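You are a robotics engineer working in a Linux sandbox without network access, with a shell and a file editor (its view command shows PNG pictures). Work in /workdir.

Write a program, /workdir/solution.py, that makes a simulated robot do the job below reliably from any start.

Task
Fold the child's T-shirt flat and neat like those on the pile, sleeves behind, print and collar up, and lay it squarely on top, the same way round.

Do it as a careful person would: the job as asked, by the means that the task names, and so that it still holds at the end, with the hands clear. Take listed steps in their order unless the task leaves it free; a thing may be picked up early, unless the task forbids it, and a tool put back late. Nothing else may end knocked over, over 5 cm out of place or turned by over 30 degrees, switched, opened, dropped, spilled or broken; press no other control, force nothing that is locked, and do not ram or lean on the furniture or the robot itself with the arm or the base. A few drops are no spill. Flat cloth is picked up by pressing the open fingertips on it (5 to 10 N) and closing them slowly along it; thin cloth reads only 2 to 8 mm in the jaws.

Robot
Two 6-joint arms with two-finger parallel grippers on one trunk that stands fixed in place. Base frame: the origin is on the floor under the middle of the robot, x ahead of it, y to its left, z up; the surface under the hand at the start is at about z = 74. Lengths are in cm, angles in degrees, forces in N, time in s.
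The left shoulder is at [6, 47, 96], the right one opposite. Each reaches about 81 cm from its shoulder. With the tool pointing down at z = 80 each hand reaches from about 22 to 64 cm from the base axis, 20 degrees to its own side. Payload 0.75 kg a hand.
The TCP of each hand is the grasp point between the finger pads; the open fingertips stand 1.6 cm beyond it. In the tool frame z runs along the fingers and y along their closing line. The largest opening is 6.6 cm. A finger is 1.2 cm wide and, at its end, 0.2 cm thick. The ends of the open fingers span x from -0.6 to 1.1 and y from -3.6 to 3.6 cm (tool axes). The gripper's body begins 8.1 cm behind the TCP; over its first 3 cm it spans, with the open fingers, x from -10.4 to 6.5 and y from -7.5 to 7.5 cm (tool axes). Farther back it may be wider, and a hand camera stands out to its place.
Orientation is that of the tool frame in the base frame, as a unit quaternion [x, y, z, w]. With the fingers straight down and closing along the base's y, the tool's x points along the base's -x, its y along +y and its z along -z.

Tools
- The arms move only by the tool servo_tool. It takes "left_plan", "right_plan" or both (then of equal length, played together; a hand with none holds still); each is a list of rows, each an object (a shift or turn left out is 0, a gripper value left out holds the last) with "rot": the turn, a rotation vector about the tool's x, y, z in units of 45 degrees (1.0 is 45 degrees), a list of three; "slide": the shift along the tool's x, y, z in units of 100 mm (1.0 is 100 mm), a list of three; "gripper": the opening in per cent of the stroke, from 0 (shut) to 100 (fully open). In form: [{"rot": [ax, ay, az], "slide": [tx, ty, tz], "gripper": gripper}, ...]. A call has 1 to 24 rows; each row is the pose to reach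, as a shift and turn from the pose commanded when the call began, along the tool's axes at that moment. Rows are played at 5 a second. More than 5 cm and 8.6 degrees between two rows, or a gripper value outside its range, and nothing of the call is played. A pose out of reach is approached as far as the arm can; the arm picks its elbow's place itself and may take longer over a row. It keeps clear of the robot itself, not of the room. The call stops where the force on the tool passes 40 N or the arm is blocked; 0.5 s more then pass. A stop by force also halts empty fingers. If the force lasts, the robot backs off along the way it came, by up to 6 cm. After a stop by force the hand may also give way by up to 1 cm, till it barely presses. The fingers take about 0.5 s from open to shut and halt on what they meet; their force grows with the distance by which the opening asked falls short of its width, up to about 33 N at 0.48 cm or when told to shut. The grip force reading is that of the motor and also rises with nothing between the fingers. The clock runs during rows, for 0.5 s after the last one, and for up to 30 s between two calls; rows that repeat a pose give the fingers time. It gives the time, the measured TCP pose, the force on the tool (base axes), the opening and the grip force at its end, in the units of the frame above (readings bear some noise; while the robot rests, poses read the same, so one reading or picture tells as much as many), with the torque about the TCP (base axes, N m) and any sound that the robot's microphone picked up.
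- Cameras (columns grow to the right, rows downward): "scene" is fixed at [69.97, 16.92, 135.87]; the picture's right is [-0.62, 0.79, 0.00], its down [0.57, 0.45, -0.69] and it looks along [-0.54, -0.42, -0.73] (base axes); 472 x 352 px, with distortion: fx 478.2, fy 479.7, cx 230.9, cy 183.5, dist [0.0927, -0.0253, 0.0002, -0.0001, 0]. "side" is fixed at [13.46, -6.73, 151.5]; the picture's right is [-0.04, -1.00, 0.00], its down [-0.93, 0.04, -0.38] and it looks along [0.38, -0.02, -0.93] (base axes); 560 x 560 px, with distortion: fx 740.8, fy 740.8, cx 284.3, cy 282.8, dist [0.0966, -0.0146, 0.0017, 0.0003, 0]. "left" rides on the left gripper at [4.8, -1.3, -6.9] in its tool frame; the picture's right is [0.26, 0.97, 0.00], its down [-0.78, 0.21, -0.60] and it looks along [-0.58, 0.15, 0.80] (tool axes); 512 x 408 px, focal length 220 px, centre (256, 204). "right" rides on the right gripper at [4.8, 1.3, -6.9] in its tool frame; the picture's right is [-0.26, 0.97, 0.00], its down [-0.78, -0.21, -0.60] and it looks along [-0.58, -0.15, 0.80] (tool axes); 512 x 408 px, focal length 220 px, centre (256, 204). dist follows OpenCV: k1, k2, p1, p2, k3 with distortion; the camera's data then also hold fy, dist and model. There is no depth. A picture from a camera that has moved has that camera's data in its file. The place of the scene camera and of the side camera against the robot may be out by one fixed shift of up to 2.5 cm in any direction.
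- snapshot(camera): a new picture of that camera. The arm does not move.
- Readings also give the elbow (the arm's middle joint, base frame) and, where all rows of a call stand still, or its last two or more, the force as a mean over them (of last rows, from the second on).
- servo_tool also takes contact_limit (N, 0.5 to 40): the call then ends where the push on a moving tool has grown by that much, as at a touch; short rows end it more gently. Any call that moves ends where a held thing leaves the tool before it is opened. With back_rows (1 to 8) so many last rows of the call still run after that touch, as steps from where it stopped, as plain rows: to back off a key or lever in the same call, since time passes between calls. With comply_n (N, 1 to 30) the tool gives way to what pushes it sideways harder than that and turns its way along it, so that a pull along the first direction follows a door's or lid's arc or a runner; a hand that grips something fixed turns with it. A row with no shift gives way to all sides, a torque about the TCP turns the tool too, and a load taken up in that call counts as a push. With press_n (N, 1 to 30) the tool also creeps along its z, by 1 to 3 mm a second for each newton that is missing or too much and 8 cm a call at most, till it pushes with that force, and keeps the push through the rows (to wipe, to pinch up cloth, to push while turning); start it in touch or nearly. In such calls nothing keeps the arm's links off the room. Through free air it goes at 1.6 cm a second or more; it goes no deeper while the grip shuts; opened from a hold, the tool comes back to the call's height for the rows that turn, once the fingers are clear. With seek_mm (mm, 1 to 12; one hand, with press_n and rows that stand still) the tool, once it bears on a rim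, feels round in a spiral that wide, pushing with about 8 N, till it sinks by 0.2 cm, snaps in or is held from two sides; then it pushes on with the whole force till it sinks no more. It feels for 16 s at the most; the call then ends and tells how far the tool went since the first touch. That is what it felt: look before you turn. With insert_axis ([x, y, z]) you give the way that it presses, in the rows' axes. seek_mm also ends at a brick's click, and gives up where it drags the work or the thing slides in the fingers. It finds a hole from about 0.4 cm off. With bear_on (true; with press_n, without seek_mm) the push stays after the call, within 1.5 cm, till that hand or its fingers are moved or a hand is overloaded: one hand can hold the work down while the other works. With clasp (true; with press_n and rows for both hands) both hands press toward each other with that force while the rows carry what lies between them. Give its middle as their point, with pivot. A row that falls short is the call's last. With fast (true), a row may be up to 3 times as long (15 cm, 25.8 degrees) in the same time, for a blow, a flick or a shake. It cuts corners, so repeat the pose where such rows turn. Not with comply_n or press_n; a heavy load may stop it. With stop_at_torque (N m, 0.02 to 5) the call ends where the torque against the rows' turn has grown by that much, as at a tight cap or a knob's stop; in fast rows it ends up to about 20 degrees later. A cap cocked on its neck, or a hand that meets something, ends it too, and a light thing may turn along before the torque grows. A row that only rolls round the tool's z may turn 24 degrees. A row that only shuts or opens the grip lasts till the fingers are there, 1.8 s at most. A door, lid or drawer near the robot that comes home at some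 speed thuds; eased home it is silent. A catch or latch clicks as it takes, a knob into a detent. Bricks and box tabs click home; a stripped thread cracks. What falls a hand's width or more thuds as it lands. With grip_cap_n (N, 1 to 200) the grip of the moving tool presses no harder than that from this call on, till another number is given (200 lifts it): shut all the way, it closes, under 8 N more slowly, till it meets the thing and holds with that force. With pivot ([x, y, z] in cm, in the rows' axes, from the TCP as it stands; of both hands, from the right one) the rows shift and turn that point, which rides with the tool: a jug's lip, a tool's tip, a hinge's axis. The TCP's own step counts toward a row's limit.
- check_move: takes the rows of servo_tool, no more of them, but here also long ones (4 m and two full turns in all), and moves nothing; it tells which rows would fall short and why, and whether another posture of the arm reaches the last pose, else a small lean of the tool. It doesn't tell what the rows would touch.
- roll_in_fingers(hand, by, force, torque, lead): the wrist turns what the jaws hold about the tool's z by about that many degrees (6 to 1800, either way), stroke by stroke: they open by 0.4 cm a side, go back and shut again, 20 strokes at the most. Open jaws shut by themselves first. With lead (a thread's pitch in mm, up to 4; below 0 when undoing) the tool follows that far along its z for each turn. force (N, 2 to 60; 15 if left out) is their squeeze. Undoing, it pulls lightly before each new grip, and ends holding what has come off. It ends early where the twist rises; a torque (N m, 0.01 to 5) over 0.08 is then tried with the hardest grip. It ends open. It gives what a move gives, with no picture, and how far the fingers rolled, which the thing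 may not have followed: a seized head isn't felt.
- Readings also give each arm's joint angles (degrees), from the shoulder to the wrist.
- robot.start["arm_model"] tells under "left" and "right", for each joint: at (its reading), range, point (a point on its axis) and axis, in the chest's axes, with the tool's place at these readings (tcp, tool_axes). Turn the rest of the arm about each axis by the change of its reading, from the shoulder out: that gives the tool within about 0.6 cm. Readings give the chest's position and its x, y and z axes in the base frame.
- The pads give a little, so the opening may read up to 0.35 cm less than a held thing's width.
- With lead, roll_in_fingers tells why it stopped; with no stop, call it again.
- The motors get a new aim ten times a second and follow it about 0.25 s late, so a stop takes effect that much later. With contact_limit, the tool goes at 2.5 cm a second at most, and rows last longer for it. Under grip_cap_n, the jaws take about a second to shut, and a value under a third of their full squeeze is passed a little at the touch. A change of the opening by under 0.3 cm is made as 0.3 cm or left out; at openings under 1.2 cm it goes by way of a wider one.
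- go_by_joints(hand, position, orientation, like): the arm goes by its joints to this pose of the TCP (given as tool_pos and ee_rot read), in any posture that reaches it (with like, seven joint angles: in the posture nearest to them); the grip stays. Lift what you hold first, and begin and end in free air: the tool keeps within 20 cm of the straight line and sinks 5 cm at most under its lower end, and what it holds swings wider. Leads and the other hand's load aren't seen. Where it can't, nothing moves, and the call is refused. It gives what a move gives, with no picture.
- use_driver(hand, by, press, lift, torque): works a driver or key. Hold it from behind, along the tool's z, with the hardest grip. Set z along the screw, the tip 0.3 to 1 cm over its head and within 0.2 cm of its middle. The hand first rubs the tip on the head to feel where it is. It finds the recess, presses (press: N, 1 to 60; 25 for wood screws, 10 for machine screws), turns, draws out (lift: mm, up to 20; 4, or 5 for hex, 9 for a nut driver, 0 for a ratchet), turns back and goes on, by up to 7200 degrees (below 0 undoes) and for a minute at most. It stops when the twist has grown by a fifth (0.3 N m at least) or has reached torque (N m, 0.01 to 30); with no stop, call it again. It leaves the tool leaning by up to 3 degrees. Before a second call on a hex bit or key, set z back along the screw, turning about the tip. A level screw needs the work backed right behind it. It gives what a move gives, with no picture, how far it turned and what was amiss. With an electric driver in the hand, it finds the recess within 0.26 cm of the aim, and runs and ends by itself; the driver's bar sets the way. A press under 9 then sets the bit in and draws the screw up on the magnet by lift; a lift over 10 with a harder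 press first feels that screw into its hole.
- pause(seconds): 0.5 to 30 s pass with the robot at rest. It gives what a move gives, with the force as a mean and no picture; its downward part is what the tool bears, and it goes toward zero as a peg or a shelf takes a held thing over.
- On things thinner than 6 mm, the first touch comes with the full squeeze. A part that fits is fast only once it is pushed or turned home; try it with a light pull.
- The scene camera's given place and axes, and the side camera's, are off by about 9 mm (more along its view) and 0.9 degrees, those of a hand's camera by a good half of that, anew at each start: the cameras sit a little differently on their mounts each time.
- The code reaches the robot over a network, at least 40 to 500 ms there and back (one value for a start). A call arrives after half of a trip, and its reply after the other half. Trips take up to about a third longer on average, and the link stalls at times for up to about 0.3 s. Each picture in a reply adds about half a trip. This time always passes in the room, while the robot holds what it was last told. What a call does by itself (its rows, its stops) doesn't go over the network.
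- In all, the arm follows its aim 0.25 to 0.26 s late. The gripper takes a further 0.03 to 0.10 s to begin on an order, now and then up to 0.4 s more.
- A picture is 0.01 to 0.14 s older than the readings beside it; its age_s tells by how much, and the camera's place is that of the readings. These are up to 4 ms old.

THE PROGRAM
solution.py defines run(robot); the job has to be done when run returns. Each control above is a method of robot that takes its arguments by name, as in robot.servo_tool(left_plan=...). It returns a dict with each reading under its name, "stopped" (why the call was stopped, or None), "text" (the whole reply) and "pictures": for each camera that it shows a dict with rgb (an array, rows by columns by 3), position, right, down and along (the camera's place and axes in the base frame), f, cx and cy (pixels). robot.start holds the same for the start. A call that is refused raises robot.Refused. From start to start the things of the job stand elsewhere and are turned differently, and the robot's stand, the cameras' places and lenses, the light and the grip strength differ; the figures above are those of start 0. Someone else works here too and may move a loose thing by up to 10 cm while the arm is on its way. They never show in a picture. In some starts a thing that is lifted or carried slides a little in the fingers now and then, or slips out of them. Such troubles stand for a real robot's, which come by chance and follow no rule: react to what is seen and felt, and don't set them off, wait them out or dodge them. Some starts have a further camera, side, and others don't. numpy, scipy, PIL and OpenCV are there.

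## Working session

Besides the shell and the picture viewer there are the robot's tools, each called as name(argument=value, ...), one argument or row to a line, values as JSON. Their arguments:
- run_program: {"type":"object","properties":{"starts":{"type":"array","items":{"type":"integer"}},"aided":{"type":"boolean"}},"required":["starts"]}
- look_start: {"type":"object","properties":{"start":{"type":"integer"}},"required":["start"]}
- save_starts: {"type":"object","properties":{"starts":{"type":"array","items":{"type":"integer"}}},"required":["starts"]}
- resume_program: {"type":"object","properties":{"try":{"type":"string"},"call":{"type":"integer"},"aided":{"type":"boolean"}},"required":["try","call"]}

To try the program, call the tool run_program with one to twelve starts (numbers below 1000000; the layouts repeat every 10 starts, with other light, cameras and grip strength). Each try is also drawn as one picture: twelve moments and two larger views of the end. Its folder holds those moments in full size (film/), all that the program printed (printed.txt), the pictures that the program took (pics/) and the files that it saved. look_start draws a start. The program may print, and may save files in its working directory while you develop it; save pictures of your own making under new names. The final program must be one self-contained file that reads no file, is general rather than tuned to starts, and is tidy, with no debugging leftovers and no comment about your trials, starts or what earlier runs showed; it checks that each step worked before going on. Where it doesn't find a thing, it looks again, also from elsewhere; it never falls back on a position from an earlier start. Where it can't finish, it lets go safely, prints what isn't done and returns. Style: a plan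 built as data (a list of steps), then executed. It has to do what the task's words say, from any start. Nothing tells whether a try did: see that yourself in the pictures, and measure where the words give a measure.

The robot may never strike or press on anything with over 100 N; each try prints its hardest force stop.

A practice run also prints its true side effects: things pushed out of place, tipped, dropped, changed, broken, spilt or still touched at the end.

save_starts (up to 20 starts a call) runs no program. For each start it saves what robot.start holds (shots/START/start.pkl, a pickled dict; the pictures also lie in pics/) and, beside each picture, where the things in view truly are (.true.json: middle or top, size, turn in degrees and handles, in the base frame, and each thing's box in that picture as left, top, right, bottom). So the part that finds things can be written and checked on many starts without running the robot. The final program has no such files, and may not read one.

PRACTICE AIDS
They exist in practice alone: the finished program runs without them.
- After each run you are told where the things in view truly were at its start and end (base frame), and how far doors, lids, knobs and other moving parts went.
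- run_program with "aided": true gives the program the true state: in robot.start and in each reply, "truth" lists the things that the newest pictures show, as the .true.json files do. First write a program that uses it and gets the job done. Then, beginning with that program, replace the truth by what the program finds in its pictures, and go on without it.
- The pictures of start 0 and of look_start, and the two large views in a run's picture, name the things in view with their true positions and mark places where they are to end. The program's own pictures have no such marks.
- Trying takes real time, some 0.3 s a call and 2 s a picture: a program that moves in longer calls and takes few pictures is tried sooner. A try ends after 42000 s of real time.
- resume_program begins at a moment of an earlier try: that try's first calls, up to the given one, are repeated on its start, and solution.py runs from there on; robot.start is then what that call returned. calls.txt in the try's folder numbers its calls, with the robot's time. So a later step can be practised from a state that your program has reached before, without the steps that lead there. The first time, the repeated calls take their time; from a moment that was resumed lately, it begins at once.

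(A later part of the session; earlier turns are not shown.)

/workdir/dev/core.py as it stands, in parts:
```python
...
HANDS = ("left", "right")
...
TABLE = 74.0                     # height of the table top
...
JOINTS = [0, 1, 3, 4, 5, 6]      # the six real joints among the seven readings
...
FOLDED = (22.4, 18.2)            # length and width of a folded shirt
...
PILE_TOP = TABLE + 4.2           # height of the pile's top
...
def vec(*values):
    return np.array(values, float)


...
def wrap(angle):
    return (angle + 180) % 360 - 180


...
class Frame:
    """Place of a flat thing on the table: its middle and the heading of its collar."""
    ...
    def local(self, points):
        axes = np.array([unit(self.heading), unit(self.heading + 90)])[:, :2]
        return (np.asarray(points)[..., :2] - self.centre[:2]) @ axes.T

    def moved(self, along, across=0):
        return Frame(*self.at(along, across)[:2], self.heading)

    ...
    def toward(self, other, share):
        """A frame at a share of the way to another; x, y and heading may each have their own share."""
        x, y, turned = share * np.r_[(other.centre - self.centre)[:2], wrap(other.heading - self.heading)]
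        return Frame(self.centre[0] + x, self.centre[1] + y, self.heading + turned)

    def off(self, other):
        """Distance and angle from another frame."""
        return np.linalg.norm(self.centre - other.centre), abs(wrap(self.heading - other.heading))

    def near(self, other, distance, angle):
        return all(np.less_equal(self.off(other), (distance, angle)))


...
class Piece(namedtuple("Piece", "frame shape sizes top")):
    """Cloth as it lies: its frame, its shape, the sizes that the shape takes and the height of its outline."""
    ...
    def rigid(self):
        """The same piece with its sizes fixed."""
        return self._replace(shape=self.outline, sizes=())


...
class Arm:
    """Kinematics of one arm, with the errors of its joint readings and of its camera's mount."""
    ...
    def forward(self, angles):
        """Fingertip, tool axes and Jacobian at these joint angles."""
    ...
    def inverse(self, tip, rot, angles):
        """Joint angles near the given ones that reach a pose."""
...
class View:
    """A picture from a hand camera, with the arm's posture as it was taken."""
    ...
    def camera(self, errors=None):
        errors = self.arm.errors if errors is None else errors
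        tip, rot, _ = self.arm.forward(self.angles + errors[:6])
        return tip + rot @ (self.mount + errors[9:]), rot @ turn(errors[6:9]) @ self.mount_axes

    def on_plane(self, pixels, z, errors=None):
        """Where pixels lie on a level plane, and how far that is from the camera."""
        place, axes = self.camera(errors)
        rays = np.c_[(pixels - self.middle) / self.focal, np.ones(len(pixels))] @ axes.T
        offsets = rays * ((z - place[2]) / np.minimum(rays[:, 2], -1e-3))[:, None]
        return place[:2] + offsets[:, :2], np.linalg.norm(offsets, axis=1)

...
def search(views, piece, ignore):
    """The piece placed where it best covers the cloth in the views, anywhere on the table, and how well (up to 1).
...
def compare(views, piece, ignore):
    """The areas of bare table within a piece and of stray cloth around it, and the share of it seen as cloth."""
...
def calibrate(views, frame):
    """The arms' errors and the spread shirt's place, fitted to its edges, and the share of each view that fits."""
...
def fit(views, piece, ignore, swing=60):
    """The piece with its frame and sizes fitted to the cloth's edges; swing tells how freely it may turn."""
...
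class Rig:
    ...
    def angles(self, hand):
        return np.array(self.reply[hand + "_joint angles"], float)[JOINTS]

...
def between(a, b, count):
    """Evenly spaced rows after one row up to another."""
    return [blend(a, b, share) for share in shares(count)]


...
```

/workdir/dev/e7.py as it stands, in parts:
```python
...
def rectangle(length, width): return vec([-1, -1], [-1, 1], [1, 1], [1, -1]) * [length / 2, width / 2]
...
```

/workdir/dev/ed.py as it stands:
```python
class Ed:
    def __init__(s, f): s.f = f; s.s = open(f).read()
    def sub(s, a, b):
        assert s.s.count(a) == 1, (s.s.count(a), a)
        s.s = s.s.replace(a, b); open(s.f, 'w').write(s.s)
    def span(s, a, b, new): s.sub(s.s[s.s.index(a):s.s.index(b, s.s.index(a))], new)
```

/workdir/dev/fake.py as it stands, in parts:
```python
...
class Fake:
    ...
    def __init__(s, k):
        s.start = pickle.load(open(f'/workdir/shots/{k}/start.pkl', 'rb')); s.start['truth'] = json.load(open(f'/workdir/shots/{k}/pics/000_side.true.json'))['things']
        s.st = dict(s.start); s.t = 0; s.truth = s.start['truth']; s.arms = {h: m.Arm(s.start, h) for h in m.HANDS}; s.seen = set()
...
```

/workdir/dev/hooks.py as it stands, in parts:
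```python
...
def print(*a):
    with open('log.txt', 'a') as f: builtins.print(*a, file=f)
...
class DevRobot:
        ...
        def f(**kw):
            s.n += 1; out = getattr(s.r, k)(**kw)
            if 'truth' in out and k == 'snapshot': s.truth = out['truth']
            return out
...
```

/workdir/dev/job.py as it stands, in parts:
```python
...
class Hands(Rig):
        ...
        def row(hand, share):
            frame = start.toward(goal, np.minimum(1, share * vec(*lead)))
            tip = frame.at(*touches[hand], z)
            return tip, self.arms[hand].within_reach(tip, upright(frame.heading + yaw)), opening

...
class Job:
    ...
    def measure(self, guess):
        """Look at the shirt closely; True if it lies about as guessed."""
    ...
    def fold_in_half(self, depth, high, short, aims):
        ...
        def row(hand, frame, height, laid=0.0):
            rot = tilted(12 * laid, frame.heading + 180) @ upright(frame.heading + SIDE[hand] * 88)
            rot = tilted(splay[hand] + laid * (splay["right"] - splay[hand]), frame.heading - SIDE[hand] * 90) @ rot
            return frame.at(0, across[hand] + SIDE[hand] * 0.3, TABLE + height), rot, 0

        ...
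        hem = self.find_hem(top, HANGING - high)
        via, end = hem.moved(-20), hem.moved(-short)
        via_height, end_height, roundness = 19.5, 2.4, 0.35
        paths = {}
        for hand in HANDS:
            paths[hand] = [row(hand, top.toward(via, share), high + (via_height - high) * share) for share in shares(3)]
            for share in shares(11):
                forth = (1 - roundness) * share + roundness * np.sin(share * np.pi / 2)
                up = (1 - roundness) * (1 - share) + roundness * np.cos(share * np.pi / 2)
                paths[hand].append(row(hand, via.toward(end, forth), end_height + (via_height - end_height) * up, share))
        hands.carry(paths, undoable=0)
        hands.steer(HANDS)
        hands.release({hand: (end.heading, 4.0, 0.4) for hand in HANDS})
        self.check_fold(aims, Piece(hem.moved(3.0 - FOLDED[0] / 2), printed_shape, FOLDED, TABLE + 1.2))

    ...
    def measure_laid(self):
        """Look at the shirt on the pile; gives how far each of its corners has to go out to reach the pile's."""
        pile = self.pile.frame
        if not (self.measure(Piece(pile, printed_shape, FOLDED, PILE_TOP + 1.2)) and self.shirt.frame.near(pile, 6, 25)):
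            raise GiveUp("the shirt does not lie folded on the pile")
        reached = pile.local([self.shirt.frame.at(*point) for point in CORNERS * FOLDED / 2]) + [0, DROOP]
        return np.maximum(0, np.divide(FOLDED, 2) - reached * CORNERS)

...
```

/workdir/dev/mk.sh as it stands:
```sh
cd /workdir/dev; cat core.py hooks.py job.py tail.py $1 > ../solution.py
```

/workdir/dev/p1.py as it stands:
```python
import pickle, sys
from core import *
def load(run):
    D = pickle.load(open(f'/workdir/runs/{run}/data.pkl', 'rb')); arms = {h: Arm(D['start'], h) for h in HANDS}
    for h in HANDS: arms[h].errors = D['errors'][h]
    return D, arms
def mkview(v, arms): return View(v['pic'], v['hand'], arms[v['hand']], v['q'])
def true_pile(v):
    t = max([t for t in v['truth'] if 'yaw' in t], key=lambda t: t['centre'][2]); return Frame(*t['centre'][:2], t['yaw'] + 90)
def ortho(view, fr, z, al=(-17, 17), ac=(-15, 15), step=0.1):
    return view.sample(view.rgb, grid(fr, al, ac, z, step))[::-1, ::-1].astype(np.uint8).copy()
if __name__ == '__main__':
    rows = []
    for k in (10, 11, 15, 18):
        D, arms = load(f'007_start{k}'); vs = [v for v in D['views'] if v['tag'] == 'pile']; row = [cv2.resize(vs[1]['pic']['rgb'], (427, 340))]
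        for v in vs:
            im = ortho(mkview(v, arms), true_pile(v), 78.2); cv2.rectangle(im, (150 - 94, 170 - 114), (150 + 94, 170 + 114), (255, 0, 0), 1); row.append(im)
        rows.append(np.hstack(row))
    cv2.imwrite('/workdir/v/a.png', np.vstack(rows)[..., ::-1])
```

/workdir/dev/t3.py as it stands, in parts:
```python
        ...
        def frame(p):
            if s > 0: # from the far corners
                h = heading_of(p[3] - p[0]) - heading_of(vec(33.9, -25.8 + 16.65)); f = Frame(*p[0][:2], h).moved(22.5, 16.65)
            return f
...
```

```bash
cd /workdir/dev && python3 - <<'E'
from ed import Ed
e = Ed('job.py')
e.sub('''                up = (1 - roundness) * (1 - share) + roundness * np.cos(share * np.pi / 2)
                paths[hand].append(row(hand, via.toward(end, forth), end_height + (via_height - end_height) * up, share))
''', '''                up = (1 - roundness) * (1 - share) + roundness * np.cos(share * np.pi / 2)
                height = end_height + (via_height - end_height) * up
                paths[hand].append(row(hand, via.toward(end, forth), height, share))
''')
e.sub('''        if not (self.measure(Piece(pile, printed_shape, FOLDED, PILE_TOP + 1.2)) and self.shirt.frame.near(pile, 6, 25)):
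''', '''        found = self.measure(Piece(pile, printed_shape, FOLDED, PILE_TOP + 1.2))
        if not found or not self.shirt.frame.near(pile, 6, 25):
''')
E
cat > q3.py <<'E'
from p1 import *
import glob, os
np.set_printoptions(precision=1, suppress=True, linewidth=220, sign=' ', floatmode='fixed')
for run in sorted(os.path.basename(p) for p in glob.glob('../runs/014_*')):
    D, arms = load(run); out = []
    for v in D['views']:
        if v['tag'] not in ('smooth slide', 'final slide'): continue
        k = [k for k in D['marks'] if k['n'] < v['n'] and k['tag'] in ('smooth look', 'final look')][-1]
        sh = Piece(Frame(*k['frame']), printed_shape, k['sizes'], PILE_TOP + 1.2); V = mkview(v, arms)
        b, s, _ = compare([V], sh, nowhere); f = fit([V], sh.rigid(), nowhere, swing=1).frame
        out.append((b, s, *np.round(f.off(sh.frame), 1).tolist()))
    print(run, out[:4])
E
python3 q3.py; cat > v15.py <<'E'
VAR = {}
def extra(job): pass
E
sh mk.sh v15.py; python3 fake.py 0 1 2 3 4 5 6 7 8 9
```

```text
014_start50 [(np.int64(0), np.int64(0), 1.3, 1.3)]
014_start52 [(np.int64(0), np.int64(0), 2.1, 0.0), (np.int64(0), np.int64(0), 0.2, 2.3)]
014_start54 [(np.int64(0), np.int64(0), 0.4, 2.8)]
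014_start56 [(np.int64(0), np.int64(0), 0.5, 0.5)]
014_start57 [(np.int64(0), np.int64(0), 1.6, 3.7), (np.int64(0), np.int64(0), 0.8, 3.2)]
014_start58 [(np.int64(1), np.int64(3), 0.4, 0.5), (np.int64(0), np.int64(3), 0.4, 0.3), (np.int64(0), np.int64(4), 0.3, 0.7), (np.int64(0), np.int64(4), 0.4, 0.5)]
014_start59 [(np.int64(1), np.int64(2), 0.8, 3.1), (np.int64(0), np.int64(0), 0.4, 2.6)]
014_start62 [(np.int64(1), np.int64(2), 0.5, 0.8)]
014_start63 [(np.int64(0), np.int64(0), 0.7, 1.3)]
014_start65 [(np.int64(0), np.int64(0), 1.0, 3.6), (np.int64(0), np.int64(0), 1.3, 1.0)]
014_start68 [(np.int64(0), np.int64(1), 0.5, 0.6), (np.int64(0), np.int64(0), 0.6, 2.5)]
014_start71 [(np.int64(0), np.int64(0), 0.7, 2.4)]
start 0
  time 175 ['The shirt lies folded on the pile.\n']
start 1
  time 175 ['The shirt lies folded on the pile.\n']
start 2
  time 174 ['The shirt lies folded on the pile.\n']
start 3
  time 174 ['The shirt lies folded on the pile.\n']
start 4
  time 175 ['The shirt lies folded on the pile.\n']
start 5
  time 177 ['The shirt lies folded on the pile.\n']
start 6
  time 177 ['The shirt lies folded on the pile.\n']
start 7
  time 177 ['The shirt lies folded on the pile.\n']
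start 8
  time 175 ['The shirt lies folded on the pile.\n']
start 9
  time 176 ['The shirt lies folded on the pile.\n']
```

```bash
cd /workdir/dev && cat core.py job.py > ../solution.py && cp ../solution.py clean_015.py && python3 -c "
import ast,sys; ast.parse(open('/workdir/solution.py').read())
import importlib.util
sp = importlib.util.spec_from_file_location('sol', '/workdir/solution.py'); m = importlib.util.module_from_spec(sp); sp.loader.exec_module(m); print(len(m.PLAN))" && awk 'length > 120 {print FILENAME": "FNR": "length}' ../solution.py; python3 -m pyflakes ../solution.py 2>&1 | head; grep -n "open(\|pickle\|truth" ../solution.py
```

```text
12
python3.13: No module named pyflakes
```

run_program(
  starts=[100,101,102,103,104,105,106,107,108,109,112,115],
  aided=false,
)

```text
start 100: the program ran to its end; ended at 224 s after 119 calls; force stops 0; side effects: none; picture: runs/015_start100/film.png
truly, at the start (base frame, cm): teal class t-shirt middle [42.6, -0.9, 74.2], its own corners (two of the hem, then the upper outer ends) [[20.0, -18.2, 74.2], [19.0, 15.1, 74.2], [53.3, 24.7, 74.3], [54.8, -25.8, 74.3]], the middle of its top edge [62.9, -0.3, 74.2], 100% lying open; folded class t-shirt middle [41.8, -45.9, 77.1], turned -74.0 degrees; folded class t-shirt middle [42.8, -44.7, 75.0], turned -77.0 degrees
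truly, at the end (base frame, cm): teal class t-shirt middle [41.1, -46.9, 79.3], its own corners (two of the hem, then the upper outer ends) [[48.0, -40.0, 79.1], [48.8, -49.1, 79.1], [43.6, -42.4, 79.7], [46.9, -44.9, 78.6]], the middle of its top edge [52.3, -45.0, 78.3], 30% lying open; folded class t-shirt middle [41.8, -46.0, 77.1], turned -74.0 degrees; folded class t-shirt middle [42.8, -44.7, 75.0], turned -77.0 degrees
The shirt lies folded on the pile.

start 101: the program ran to its end; ended at 192 s after 122 calls; force stops 0; side effects: none; picture: runs/015_start101/film.png
truly, at the start (base frame, cm): teal class t-shirt middle [42.3, 14.7, 74.2], its own corners (two of the hem, then the upper outer ends) [[19.4, -2.3, 74.2], [18.9, 31.0, 74.2], [53.3, 40.1, 74.2], [54.2, -10.3, 74.3]], the middle of its top edge [62.6, 15.0, 74.2], 100% lying open; folded class t-shirt middle [45.2, -32.6, 77.1], turned -118.0 degrees; folded class t-shirt middle [46.1, -32.3, 75.0], turned -121.0 degrees
truly, at the end (base frame, cm): teal class t-shirt middle [43.5, -32.5, 79.3], its own corners (two of the hem, then the upper outer ends) [[52.5, -33.4, 79.2], [48.4, -40.7, 79.1], [48.0, -30.7, 80.2], [49.5, -32.4, 78.9]], the middle of its top edge [53.2, -38.5, 78.3], 30% lying open; folded class t-shirt middle [45.2, -32.7, 77.1], turned -118.0 degrees; folded class t-shirt middle [46.1, -32.3, 75.0], turned -121.0 degrees
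The shirt lies folded on the pile.

start 102: the program ran to its end; ended at 194 s after 119 calls; force stops 0; side effects: none; picture: runs/015_start102/film.png
truly, at the start (base frame, cm): teal class t-shirt middle [48.4, 10.5, 74.2], its own corners (two of the hem, then the upper outer ends) [[26.3, -7.4, 74.2], [24.3, 25.8, 74.2], [58.4, 36.4, 74.3], [61.3, -14.0, 74.3]], the middle of its top edge [68.7, 11.7, 74.2], 100% lying open; folded class t-shirt middle [43.3, -32.3, 77.1], turned -106.0 degrees; folded class t-shirt middle [44.3, -32.2, 75.0], turned -109.0 degrees
truly, at the end (base frame, cm): teal class t-shirt middle [41.4, -32.3, 79.3], its own corners (two of the hem, then the upper outer ends) [[50.9, -31.2, 79.2], [47.9, -39.7, 79.1], [45.5, -29.7, 79.7], [43.7, -36.9, 78.7]], the middle of its top edge [52.1, -35.1, 78.3], 29% lying open; folded class t-shirt middle [43.3, -32.4, 77.1], turned -107.0 degrees; folded class t-shirt middle [44.3, -32.2, 75.0], turned -109.0 degrees
The shirt lies folded on the pile.

start 103: the program ran to its end; ended at 200 s after 119 calls; force stops 0; side effects: none; picture: runs/015_start103/film.png
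truly, at the start (base frame, cm): teal class t-shirt middle [45.1, 9.2, 74.2], its own corners (two of the hem, then the upper outer ends) [[24.0, -10.0, 74.2], [20.2, 23.1, 74.2], [53.7, 35.5, 74.3], [59.3, -14.6, 74.3]], the middle of its top edge [65.3, 11.4, 74.2], 100% lying open; folded class t-shirt middle [41.5, -40.5, 77.1], turned -104.0 degrees; folded class t-shirt middle [42.5, -40.6, 75.0], turned -107.0 degrees
truly, at the end (base frame, cm): teal class t-shirt middle [40.2, -40.2, 79.2], its own corners (two of the hem, then the upper outer ends) [[50.0, -39.1, 79.2], [47.5, -46.1, 79.1], [45.3, -38.4, 80.2], [44.4, -43.5, 78.7]], the middle of its top edge [51.1, -42.7, 78.3], 29% lying open; folded class t-shirt middle [41.5, -40.6, 77.1], turned -104.0 degrees; folded class t-shirt middle [42.5, -40.6, 75.0], turned -107.0 degrees
The shirt lies folded on the pile.

start 104: the program ran to its end; ended at 194 s after 119 calls; force stops 0; side effects: none; picture: runs/015_start104/film.png
truly, at the start (base frame, cm): teal class t-shirt middle [47.2, 14.1, 74.2], its own corners (two of the hem, then the upper outer ends) [[27.6, -6.6, 74.2], [21.3, 26.1, 74.2], [53.7, 41.1, 74.3], [63.2, -8.5, 74.3]], the middle of its top edge [67.1, 18.0, 74.2], 100% lying open; folded class t-shirt middle [48.2, -34.6, 77.1], turned -62.0 degrees; folded class t-shirt middle [48.8, -34.2, 75.0], turned -65.0 degrees
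truly, at the end (base frame, cm): teal class t-shirt middle [47.0, -34.9, 79.3], its own corners (two of the hem, then the upper outer ends) [[53.1, -27.2, 79.2], [56.9, -34.7, 79.2], [48.4, -30.6, 80.0], [51.4, -34.2, 79.4]], the middle of its top edge [56.5, -29.3, 78.3], 29% lying open; folded class t-shirt middle [48.2, -34.7, 77.1], turned -62.0 degrees; folded class t-shirt middle [48.8, -34.2, 75.0], turned -65.0 degrees
The shirt lies folded on the pile.

start 105: the program ran to its end; ended at 213 s after 119 calls; force stops 0; side effects: none; picture: runs/015_start105/film.png
truly, at the start (base frame, cm): teal class t-shirt middle [43.8, -12.1, 74.2], its own corners (two of the hem, then the upper outer ends) [[22.1, -30.6, 74.2], [19.4, 2.6, 74.2], [53.2, 14.0, 74.3], [57.3, -36.3, 74.3]], the middle of its top edge [64.0, -10.5, 74.2], 100% lying open
truly, at the end (base frame, cm): teal class t-shirt middle [49.7, -55.8, 79.3], its own corners (two of the hem, then the upper outer ends) [[59.8, -54.4, 79.7], [56.5, -63.8, 79.0], [53.9, -52.1, 80.2], [51.9, -62.1, 79.1]], the middle of its top edge [60.6, -58.4, 78.3], 29% lying open; folded class t-shirt middle [51.1, -56.3, 77.1], turned -106.0 degrees; folded class t-shirt middle [52.1, -56.2, 75.0], turned -108.0 degrees
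The shirt lies folded on the pile.

start 106: the program ran to its end; ended at 203 s after 119 calls; force stops 0; side effects: none; picture: runs/015_start106/film.png
truly, at the start (base frame, cm): teal class t-shirt middle [46.0, -8.2, 74.2], its own corners (two of the hem, then the upper outer ends) [[23.5, -25.7, 74.2], [22.3, 7.6, 74.2], [56.6, 17.5, 74.3], [58.4, -33.0, 74.3]], the middle of its top edge [66.3, -7.4, 74.2], 100% lying open; folded class t-shirt middle [38.8, -52.4, 77.1], turned -70.0 degrees; folded class t-shirt middle [39.6, -51.4, 75.0], turned -73.0 degrees
truly, at the end (base frame, cm): teal class t-shirt middle [37.4, -52.5, 79.3], its own corners (two of the hem, then the upper outer ends) [[44.8, -46.3, 79.2], [46.2, -53.4, 79.2], [39.3, -47.4, 79.8], [42.5, -55.7, 79.0]], the middle of its top edge [47.9, -48.4, 78.3], 29% lying open; folded class t-shirt middle [38.7, -52.4, 77.1], turned -70.0 degrees; folded class t-shirt middle [39.6, -51.4, 75.0], turned -73.0 degrees
The shirt lies folded on the pile.

start 107: the program ran to its end; ended at 242 s after 119 calls; force stops 0; side effects: none; picture: runs/015_start107/film.png
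truly, at the start (base frame, cm): teal class t-shirt middle [42.8, -4.4, 74.2], its own corners (two of the hem, then the upper outer ends) [[20.8, -22.5, 74.2], [18.6, 10.7, 74.2], [52.6, 21.6, 74.3], [55.9, -28.8, 74.3]], the middle of its top edge [63.0, -3.0, 74.2], 100% lying open; folded class t-shirt middle [43.7, -50.4, 77.1], turned -65.0 degrees; folded class t-shirt middle [44.4, -49.8, 75.0], turned -68.0 degrees
truly, at the end (base frame, cm): teal class t-shirt middle [42.5, -50.9, 79.4], its own corners (two of the hem, then the upper outer ends) [[49.0, -44.0, 79.1], [51.9, -51.3, 79.1], [43.5, -46.5, 79.7], [47.7, -49.9, 78.7]], the middle of its top edge [53.2, -47.6, 78.3], 30% lying open; folded class t-shirt middle [43.6, -50.4, 77.1], turned -65.0 degrees; folded class t-shirt middle [44.4, -49.8, 75.0], turned -68.0 degrees
The shirt lies folded on the pile.

start 108: the program ran to its end; ended at 189 s after 119 calls; force stops 0; side effects: none; picture: runs/015_start108/film.png
truly, at the start (base frame, cm): teal class t-shirt middle [48.7, 9.4, 74.2], its own corners (two of the hem, then the upper outer ends) [[22.2, -1.1, 74.2], [30.2, 31.2, 74.2], [65.9, 31.2, 74.3], [53.8, -17.8, 74.3]], the middle of its top edge [68.4, 4.6, 74.2], 100% lying open; folded class t-shirt middle [42.3, -28.5, 77.1], turned -91.0 degrees; folded class t-shirt middle [43.3, -28.3, 75.0], turned -94.0 degrees
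truly, at the end (base frame, cm): teal class t-shirt middle [40.4, -28.9, 79.4], its own corners (two of the hem, then the upper outer ends) [[49.7, -25.1, 79.4], [49.3, -32.1, 79.3], [43.8, -24.6, 80.0], [45.4, -32.7, 79.1]], the middle of its top edge [51.3, -29.5, 78.3], 27% lying open; folded class t-shirt middle [42.3, -28.5, 77.1], turned -91.0 degrees; folded class t-shirt middle [43.3, -28.3, 75.0], turned -94.0 degrees
The shirt lies folded on the pile.

start 109: the program ran to its end; ended at 222 s after 119 calls; force stops 0; side effects: none; picture: runs/015_start109/film.png
truly, at the start (base frame, cm): teal class t-shirt middle [43.3, 3.6, 74.2], its own corners (two of the hem, then the upper outer ends) [[20.5, -13.4, 74.2], [19.9, 19.9, 74.2], [54.3, 29.1, 74.3], [55.2, -21.4, 74.3]], the middle of its top edge [63.6, 4.0, 74.2], 100% lying open; folded class t-shirt middle [39.6, -35.3, 77.1], turned -72.0 degrees; folded class t-shirt middle [40.6, -34.2, 75.0], turned -75.0 degrees
truly, at the end (base frame, cm): teal class t-shirt middle [38.8, -36.3, 79.3], its own corners (two of the hem, then the upper outer ends) [[47.1, -30.3, 79.1], [47.7, -38.0, 80.0], [40.9, -32.6, 79.6], [43.9, -39.1, 79.2]], the middle of its top edge [49.1, -34.0, 78.4], 29% lying open
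The shirt lies folded on the pile.

start 112: the program ran to its end; ended at 192 s after 119 calls; force stops 0; side effects: none; picture: runs/015_start112/film.png
truly, at the start (base frame, cm): teal class t-shirt middle [48.4, 10.5, 74.2], its own corners (two of the hem, then the upper outer ends) [[26.3, -7.4, 74.2], [24.3, 25.8, 74.2], [58.4, 36.4, 74.3], [61.3, -14.0, 74.3]], the middle of its top edge [68.7, 11.7, 74.2], 100% lying open; folded class t-shirt middle [43.3, -32.3, 77.1], turned -106.0 degrees; folded class t-shirt middle [44.3, -32.2, 75.0], turned -109.0 degrees
truly, at the end (base frame, cm): teal class t-shirt middle [41.4, -32.2, 79.3], its own corners (two of the hem, then the upper outer ends) [[51.4, -31.2, 79.2], [48.4, -37.7, 79.3], [46.3, -29.8, 79.7], [44.2, -37.5, 79.3]], the middle of its top edge [51.9, -35.3, 78.3], 29% lying open; folded class t-shirt middle [43.3, -32.4, 77.1], turned -107.0 degrees; folded class t-shirt middle [44.3, -32.2, 75.0], turned -109.0 degrees
The shirt lies folded on the pile.

start 115: the program ran to its end; ended at 237 s after 127 calls; force stops 0; side effects: none; picture: runs/015_start115/film.png
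truly, at the start (base frame, cm): teal class t-shirt middle [43.8, -12.1, 74.2], its own corners (two of the hem, then the upper outer ends) [[22.1, -30.6, 74.2], [19.4, 2.5, 74.2], [53.2, 13.9, 74.3], [57.3, -36.4, 74.3]], the middle of its top edge [64.0, -10.5, 74.2], 100% lying open; folded class t-shirt middle [51.1, -56.3, 77.1], turned -106.0 degrees; folded class t-shirt middle [52.1, -56.2, 75.0], turned -108.0 degrees
truly, at the end (base frame, cm): teal class t-shirt middle [49.9, -55.7, 79.1], its own corners (two of the hem, then the upper outer ends) [[60.0, -52.8, 79.1], [57.0, -62.1, 79.1], [54.6, -53.4, 79.2], [52.6, -60.2, 79.2]], the middle of its top edge [60.2, -60.4, 78.3], 31% lying open; folded class t-shirt middle [51.1, -56.3, 77.1], turned -106.0 degrees; folded class t-shirt middle [52.1, -56.2, 75.0], turned -108.0 degrees
The shirt lies folded on the pile.
```

```bash
cd /workdir/runs && cmp ../solution.py ../dev/clean_015.py && ls -d 015_* && ls 015_start100 015_start100/film && ls 015_start100/pics | tail -12 && cat 015_start100/printed.txt && tail -25 015_start100/calls.txt | cut -c1-200 && cat $(ls 015_start100/pics/*.json | tail -1)
```

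```text
015_start100
015_start101
015_start102
015_start103
015_start104
015_start105
015_start106
015_start107
015_start108
015_start109
015_start112
015_start115
015_start100:
calls.txt
film
film.png
pics
printed.txt
solution.py

015_start100/film:
00_0s.png
01_19s.png
02_42s.png
03_62s.png
04_75s.png
05_95s.png
06_107s.png
07_129s.png
08_144s.png
09_173s.png
10_195s.png
11_224s.png
120_right.json
120_right.png
122_right.json
122_right.png
128_right.json
128_right.png
134_right.json
134_right.png
137_right.json
137_right.png
143_right.json
143_right.png
The shirt lies folded on the pile.
95 173.5 s servo_tool
96 177.4 s servo_tool
97 177.7 s snapshot
98 181.7 s servo_tool
99 182.2 s snapshot
100 183.7 s servo_tool
101 184.9 s servo_tool
102 188.3 s servo_tool
103 190.4 s servo_tool
104 190.7 s snapshot
105 194.9 s servo_tool
106 196.2 s servo_tool
107 198.8 s servo_tool
108 202.5 s servo_tool
109 202.8 s snapshot
110 207.4 s servo_tool
111 207.8 s snapshot
112 209.2 s servo_tool
113 210.4 s servo_tool
114 212.7 s servo_tool
115 214.3 s servo_tool
116 217.9 s servo_tool
117 218.2 s snapshot
118 219.5 s servo_tool
119 223.8 s servo_tool
{"position": [41.55, -55.87, 116.36], "right": [-0.967, -0.2493, 0.0511], "down": [-0.1628, 0.7599, 0.6293], "along": [-0.1957, 0.6002, -0.7755], "f": 220.5, "cx": 256.0, "cy": 204.0, "age_s": 0.034}
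```

View /workdir/runs/015_start100/film.png

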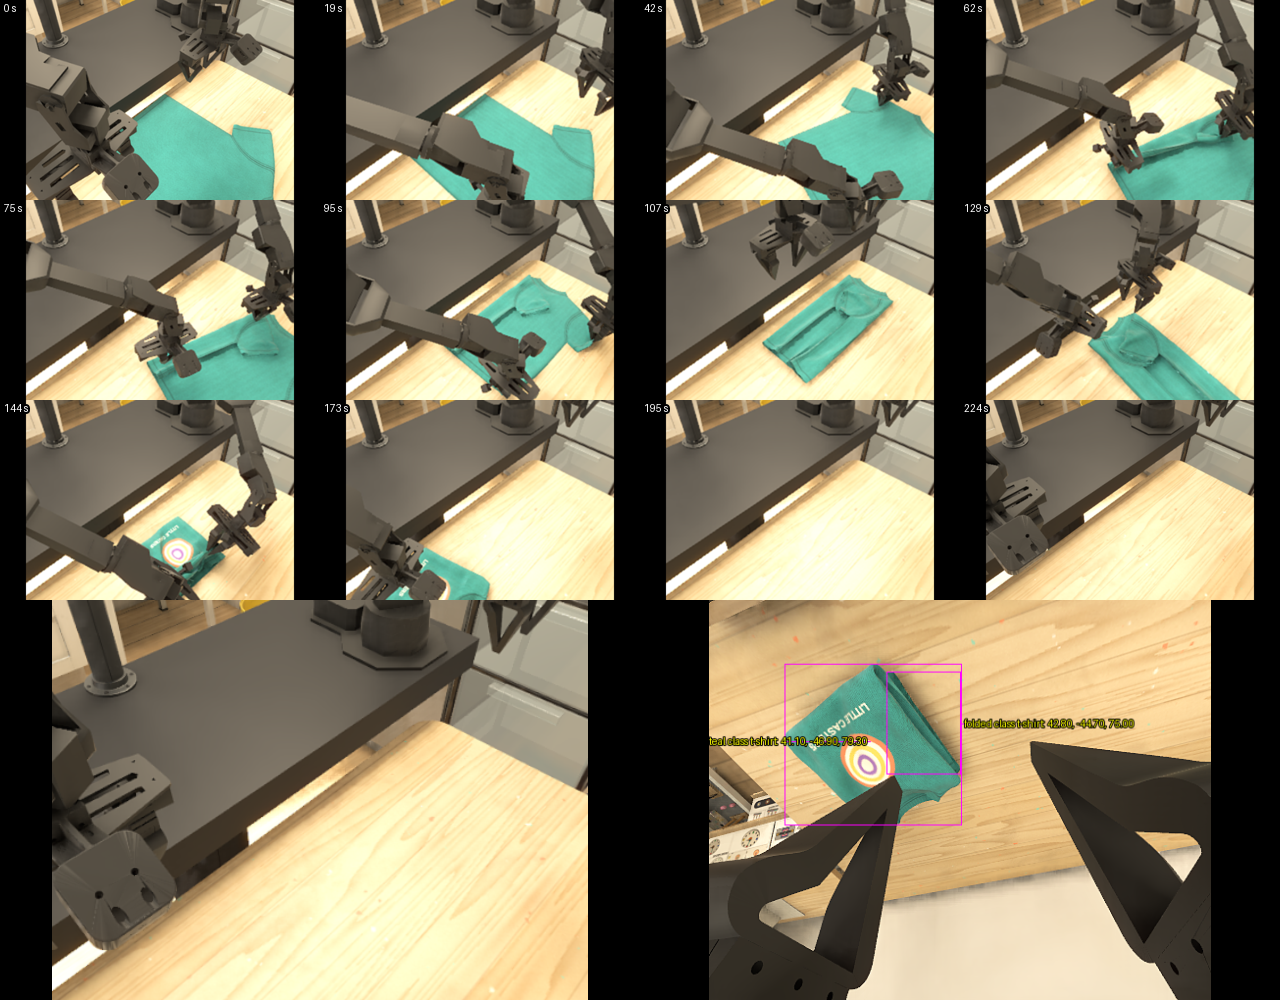

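save_starts(
  starts=[100,101,102,103,104,105,106,107,108,109,112,115],
)

```text
shots/100: start.pkl, pics/000_scene.true.json, pics/000_right.true.json, pics/000_left.true.json, pics/000_side.true.json
shots/101: start.pkl, pics/000_scene.true.json, pics/000_right.true.json, pics/000_left.true.json, pics/000_side.true.json
shots/102: start.pkl, pics/000_scene.true.json, pics/000_right.true.json, pics/000_left.true.json, pics/000_side.true.json
shots/103: start.pkl, pics/000_scene.true.json, pics/000_right.true.json, pics/000_left.true.json, pics/000_side.true.json
shots/104: start.pkl, pics/000_scene.true.json, pics/000_right.true.json, pics/000_left.true.json, pics/000_side.true.json
shots/105: start.pkl, pics/000_scene.true.json, pics/000_right.true.json, pics/000_left.true.json, pics/000_side.true.json
shots/106: start.pkl, pics/000_scene.true.json, pics/000_right.true.json, pics/000_left.true.json, pics/000_side.true.json
shots/107: start.pkl, pics/000_scene.true.json, pics/000_right.true.json, pics/000_left.true.json, pics/000_side.true.json
shots/108: start.pkl, pics/000_scene.true.json, pics/000_right.true.json, pics/000_left.true.json, pics/000_side.true.json
shots/109: start.pkl, pics/000_scene.true.json, pics/000_right.true.json, pics/000_left.true.json, pics/000_side.true.json
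shots/112: start.pkl, pics/000_scene.true.json, pics/000_right.true.json, pics/000_left.true.json, pics/000_side.true.json
shots/115: start.pkl, pics/000_scene.true.json, pics/000_right.true.json, pics/000_left.true.json, pics/000_side.true.json
```

```bash
cd /workdir/runs && ls 015_start100/pics | grep png | tr '\n' ' '; echo; ls 015_start101/pics | grep png | tr '\n' ' '; echo;  ls 015_start115/pics | grep png | tr '\n' ' '; for r in 015_*; do echo $r $(cat $r/printed.txt); done
```

```text
000_left.png 000_right.png 000_scene.png 000_side.png 001_left.png 002_right.png 004_left.png 005_right.png 008_left.png 009_right.png 012_left.png 013_right.png 015_left.png 016_right.png 019_left.png 020_right.png 023_left.png 024_right.png 031_left.png 032_right.png 035_left.png 036_right.png 047_left.png 048_right.png 050_left.png 051_right.png 059_left.png 060_right.png 063_left.png 064_right.png 075_left.png 076_right.png 078_left.png 079_right.png 087_left.png 088_right.png 091_left.png 092_right.png 098_left.png 099_right.png 105_left.png 106_right.png 110_right.png 113_right.png 120_right.png 122_right.png 128_right.png 134_right.png 137_right.png 143_right.png 
000_left.png 000_right.png 000_scene.png 000_side.png 001_left.png 002_right.png 004_left.png 005_right.png 008_left.png 009_right.png 012_left.png 013_right.png 015_left.png 016_right.png 019_left.png 020_right.png 023_left.png 024_right.png 031_left.png 032_right.png 035_left.png 036_right.png 046_left.png 047_right.png 049_left.png 050_right.png 058_left.png 059_right.png 062_left.png 063_right.png 073_left.png 074_right.png 077_left.png 078_right.png 086_left.png 087_right.png 089_left.png 090_right.png 096_left.png 097_right.png 103_left.png 104_right.png 108_right.png 111_right.png 118_right.png 120_right.png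 123_right.png 130_right.png 136_right.png 138_right.png 145_right.png 
000_left.png 000_right.png 000_scene.png 000_side.png 001_left.png 002_right.png 004_left.png 005_right.png 008_left.png 009_right.png 012_left.png 013_right.png 015_left.png 016_right.png 019_left.png 020_right.png 023_left.png 024_right.png 031_left.png 032_right.png 035_left.png 036_right.png 047_left.png 048_right.png 050_left.png 051_right.png 059_left.png 060_right.png 063_left.png 064_right.png 075_left.png 076_right.png 078_left.png 079_right.png 087_left.png 088_right.png 091_left.png 092_right.png 098_left.png 099_right.png 105_left.png 106_right.png 110_right.png 113_right.png 120_right.png 122_right.png 128_right.png 134_right.png 137_right.png 143_right.png 146_right.png 152_right.png 015_start100 The shirt lies folded on the pile.
015_start101 The shirt lies folded on the pile.
015_start102 The shirt lies folded on the pile.
015_start103 The shirt lies folded on the pile.
015_start104 The shirt lies folded on the pile.
015_start105 The shirt lies folded on the pile.
015_start106 The shirt lies folded on the pile.
015_start107 The shirt lies folded on the pile.
015_start108 The shirt lies folded on the pile.
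015_start109 The shirt lies folded on the pile.
015_start112 The shirt lies folded on the pile.
015_start115 The shirt lies folded on the pile.
```

```bash
cd /workdir/dev && cat > cl.py <<'E'
"""usage: cl.py out runs... -> replays the calibration of clean runs and measures the laid shirt against the true pile"""
import sys, glob, json, pickle, os
from PIL import Image
from p1 import *
PILES = {0: (41.8, -45.9, -74), 1: (45.2, -32.6, -118), 2: (43.3, -32.3, -106), 3: (41.5, -40.5, -104), 4: (48.2, -34.6, -62), 5: (51.1, -56.3, -106), 6: (38.8, -52.4, -70), 7: (43.7, -50.4, -65), 8: (42.3, -28.5, -91), 9: (39.6, -35.3, -72)}
def views_of(run):
    if os.path.exists(f'/tmp/cl_{run}.pkl'): return pickle.load(open(f'/tmp/cl_{run}.pkl', 'rb'))
    k = int(run.split('start')[1]); S = pickle.load(open(f'/workdir/shots/{k}/start.pkl', 'rb')); arms = {h: Arm(S, h) for h in HANDS}
    q = {h: np.array(S[h + '_joint angles'], float)[JOINTS] for h in HANDS}; q0 = dict(q); mount = {}; out = []
    for f in sorted(glob.glob(f'/workdir/runs/{run}/pics/*_left.json') + glob.glob(f'/workdir/runs/{run}/pics/*_right.json')):
        h = 'left' if 'left' in f else 'right'; P = json.load(open(f)); P['rgb'] = np.array(Image.open(f[:-4] + 'png').convert('RGB'))
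        if h not in mount: V = View(P, h, arms[h], q[h]); mount[h] = V.mount, V.mount_axes; continue
        rot = np.array([P['right'], P['down'], P['along']]).T @ mount[h][1].T; u, _, w = np.linalg.svd(rot); rot = u @ w
        tip = vec(*P['position']) - rot @ mount[h][0]; a = q0[h]; t0, r0, _ = arms[h].forward(a)
        for t, r, _ in between((t0, r0, 0), (tip, rot, 0), 8): a = arms[h].inverse(t, r, a)
        out.append(View(P, h, arms[h], a))
    sh, _ = search(out[:6], Piece(None, shirt_shape, (), TABLE + .3), nowhere)
    errors, fr, fits = calibrate(out[:12], sh.frame)
    for h in HANDS: arms[h].errors = errors[h]
    pickle.dump((out, fr, fits), open(f'/tmp/cl_{run}.pkl', 'wb')); return out, fr, fits
if __name__ == '__main__':
    np.set_printoptions(precision=1, suppress=True, linewidth=220, sign=' ', floatmode='fixed'); ims = []
    for run in sys.argv[2:]:
        vs, fr, fits = views_of(run); x, y, yaw = PILES[int(run[-1])]; pl = Frame(x, y, yaw + 90); V = vs[-1]
        f = fit([V], Piece(pl, printed_shape, FOLDED, 79.4), nowhere)
        e = pl.local(V.on_plane(V.edges, 79.0)[0]); e = e[(np.abs(e) < 16).all(1)]
        print(run[4:], 'cal', round(min(fits), 2), 'middle', pl.local(f.frame.centre), 'turn', round(wrap(f.frame.heading - pl.heading), 1), 'size', np.array(f.sizes), 'outline along', np.percentile(e[:, 0], [1, 99]), 'across', np.percentile(e[:, 1], [1, 99]))
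        im = ortho(V, pl, 79.4, (-16, 16), (-12.8, 12.8), 0.1 / 1.5)[:480, :384].copy(); cv2.rectangle(im, (192 - 142, 240 - 172), (192 + 142, 240 + 172), (255, 0, 0), 1)
        cv2.putText(im, run[4:], (3, 16), 0, 0.6, (255, 0, 0), 1); ims.append(im[30:450]); cv2.putText(ims[-1], run[4:], (3, 16), 0, 0.6, (255, 0, 0), 1)
    ims += [np.zeros_like(ims[0])] * (-len(ims) % 4)
    cv2.imwrite(sys.argv[1], np.vstack([np.hstack(ims[i:i + 4]) for i in range(0, len(ims), 4)])[..., ::-1])
E
python3 cl.py /tmp/a.png $(ls ../runs | grep ^015_)
python3 - <<'E'
import sys; sys.path.insert(0, '/workdir/dev')
from cl import *
np.set_printoptions(precision=1, suppress=True, linewidth=220, sign=' ', floatmode='fixed')
T = {100: ([41.1, -46.9], [52.3, -45.0]), 101: ([43.5, -32.5], [53.2, -38.5]), 102: ([41.4, -32.3], [52.1, -35.1]), 103: ([40.2, -40.2], [51.1, -42.7]), 104: ([47.0, -34.9], [56.5, -29.3]), 105: ([49.7, -55.8], [60.6, -58.4]), 106: ([37.4, -52.5], [47.9, -48.4]), 107: ([42.5, -50.9], [53.2, -47.6]), 108: ([40.4, -28.9], [51.3, -29.5]), 109: ([38.8, -36.3], [49.1, -34.0]), 112: ([41.4, -32.2], [51.9, -35.3]), 115: ([49.9, -55.7], [60.2, -60.4])}
for k, (m, n) in T.items():
    x, y, yaw = PILES[k % 10]; pl = Frame(x, y, yaw + 90); print(k, 'true middle', pl.local(m), 'true neck', pl.local(n))
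E
```

```text
start100 cal 0.97 middle [ 1.0 -0.5] turn -0.1 size [ 22.5  19.2] outline along [-10.4  11.7] across [-10.2   9.5]
start101 cal 0.94 middle [-0.3 -0.6] turn -0.0 size [ 22.5  19.5] outline along [-11.8  10.3] across [-10.5   9.8]
start102 cal 0.96 middle [-0.7 -0.7] turn -0.3 size [ 22.4  19.6] outline along [-12.1   9.9] across [-10.8   9.6]
start103 cal 0.98 middle [-0.4 -0.4] turn -0.5 size [ 22.3  19.0] outline along [-11.9  10.2] across [-10.6   9.5]
start104 cal 0.99 middle [-0.2  0.1] turn 1.7 size [ 22.3  18.9] outline along [-11.7  10.5] across [-9.5  9.9]
start105 cal 0.95 middle [-0.5  0.4] turn 1.8 size [ 22.7  19.2] outline along [-12.3  10.3] across [-9.8 10.5]
start106 cal 0.95 middle [-0.1  0.6] turn 1.1 size [ 22.6  18.5] outline along [-11.9  10.4] across [-8.9 10.2]
start107 cal 0.99 middle [ 0.5 -0.2] turn -1.8 size [ 22.5  19.2] outline along [-11.0  11.2] across [-10.0  10.5]
start108 cal 0.68 middle [-0.8 -0.3] turn 1.0 size [ 22.5  18.4] outline along [-12.4   9.8] across [-9.6  9.8]
start109 cal 0.91 middle [ 0.0 -0.7] turn -2.9 size [ 22.2  19.5] outline along [-11.3  10.6] across [-11.4   9.6]
start112 cal 0.96 middle [-1.0 -0.6] turn -1.1 size [ 22.5  19.4] outline along [-12.6   9.9] across [-10.8   9.6]
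start115 cal 0.99 middle [ 0.1  0.4] turn -2.4 size [ 22.9  20.1] outline along [-11.6  10.9] across [-10.1  10.9]
100 true middle [-0.9 -0.8] true neck [10.3 -2.0]
101 true middle [-1.5 -0.7] true neck [ 9.8 -1.5]
102 true middle [-1.8 -0.5] true neck [ 9.2 -0.3]
103 true middle [-1.3 -0.0] true neck [ 9.8  0.2]
104 true middle [-1.2  0.3] true neck [ 9.8  0.8]
105 true middle [-1.5  0.1] true neck [ 9.7  0.6]
106 true middle [-1.3  0.4] true neck [ 9.9  0.6]
107 true middle [-1.3  0.1] true neck [ 9.8 -1.5]
108 true middle [-1.9 -0.4] true neck [ 9.0 -0.8]
109 true middle [-1.1 -0.7] true neck [ 9.4 -1.7]
112 true middle [-1.9 -0.4] true neck [ 9.1 -0.5]
115 true middle [-1.3  0.2] true neck [ 9.9 -1.4]
```

View /tmp/a.png

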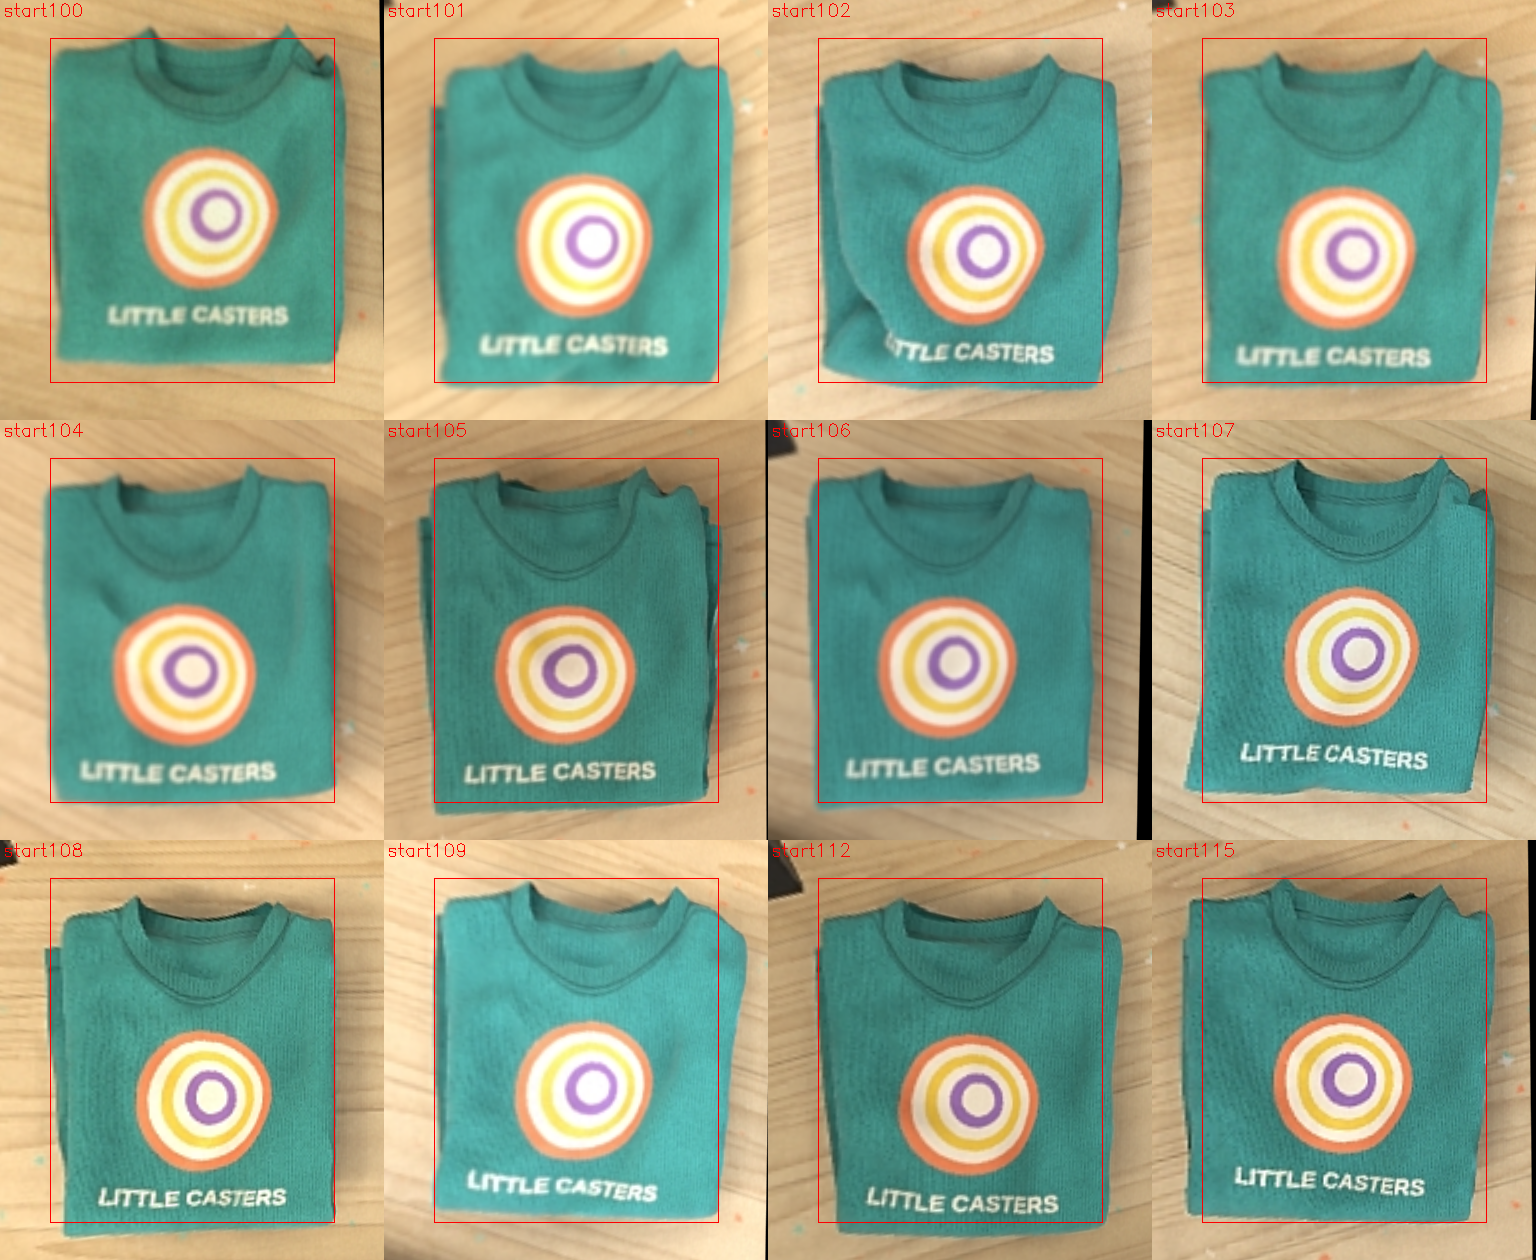

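```bash
cd /workdir/dev && cat > sq.py <<'E'
"""usage: sq.py out runs... -> half fold, docked, as laid, final of clean runs"""
from cl import *
rows = []
for run in sys.argv[2:]:
    vs, fr, _ = views_of(run); x, y, yaw = PILES[int(run[-1])]; pl = Frame(x, y, yaw + 90); row = []
    k = max(i for i, v in enumerate(vs) if v.hand == 'left')
    def cut(V, f, z):
        return ortho(V, f, z, (-14, 14), (-12.8, 12.8), 0.1)[:280, :256].copy()
    h, _ = search(vs[k:k + 2], Piece(Frame(40, 0, 0), printed_shape, FOLDED, TABLE + 1.2), Piece(pl, printed_shape, (), 76).covers)
    row += [cut(vs[k], h.frame, 75.4), cut(vs[k + 1], h.frame, 75.4)]
    for V in vs[k + 2:]:
        c = V.camera()[0]; l = pl.local(c)
        if c[2] > 104 and l[1] > 8: row.append(cut(V, pl.moved(0, 25), 75.4))
        elif c[2] > 112: row.append(cut(V, pl, 79.4))
    row = (row + [np.zeros_like(row[0])] * 6)[:6]; cv2.putText(row[0], run[4:], (3, 16), 0, 0.6, (255, 0, 0), 1); rows.append(np.hstack(row))
cv2.imwrite(sys.argv[1], np.vstack(rows)[..., ::-1])
E
python3 sq.py /tmp/b.png 015_start102 015_start100 015_start107 015_start109 015_start112
```

```text
(no output)
```

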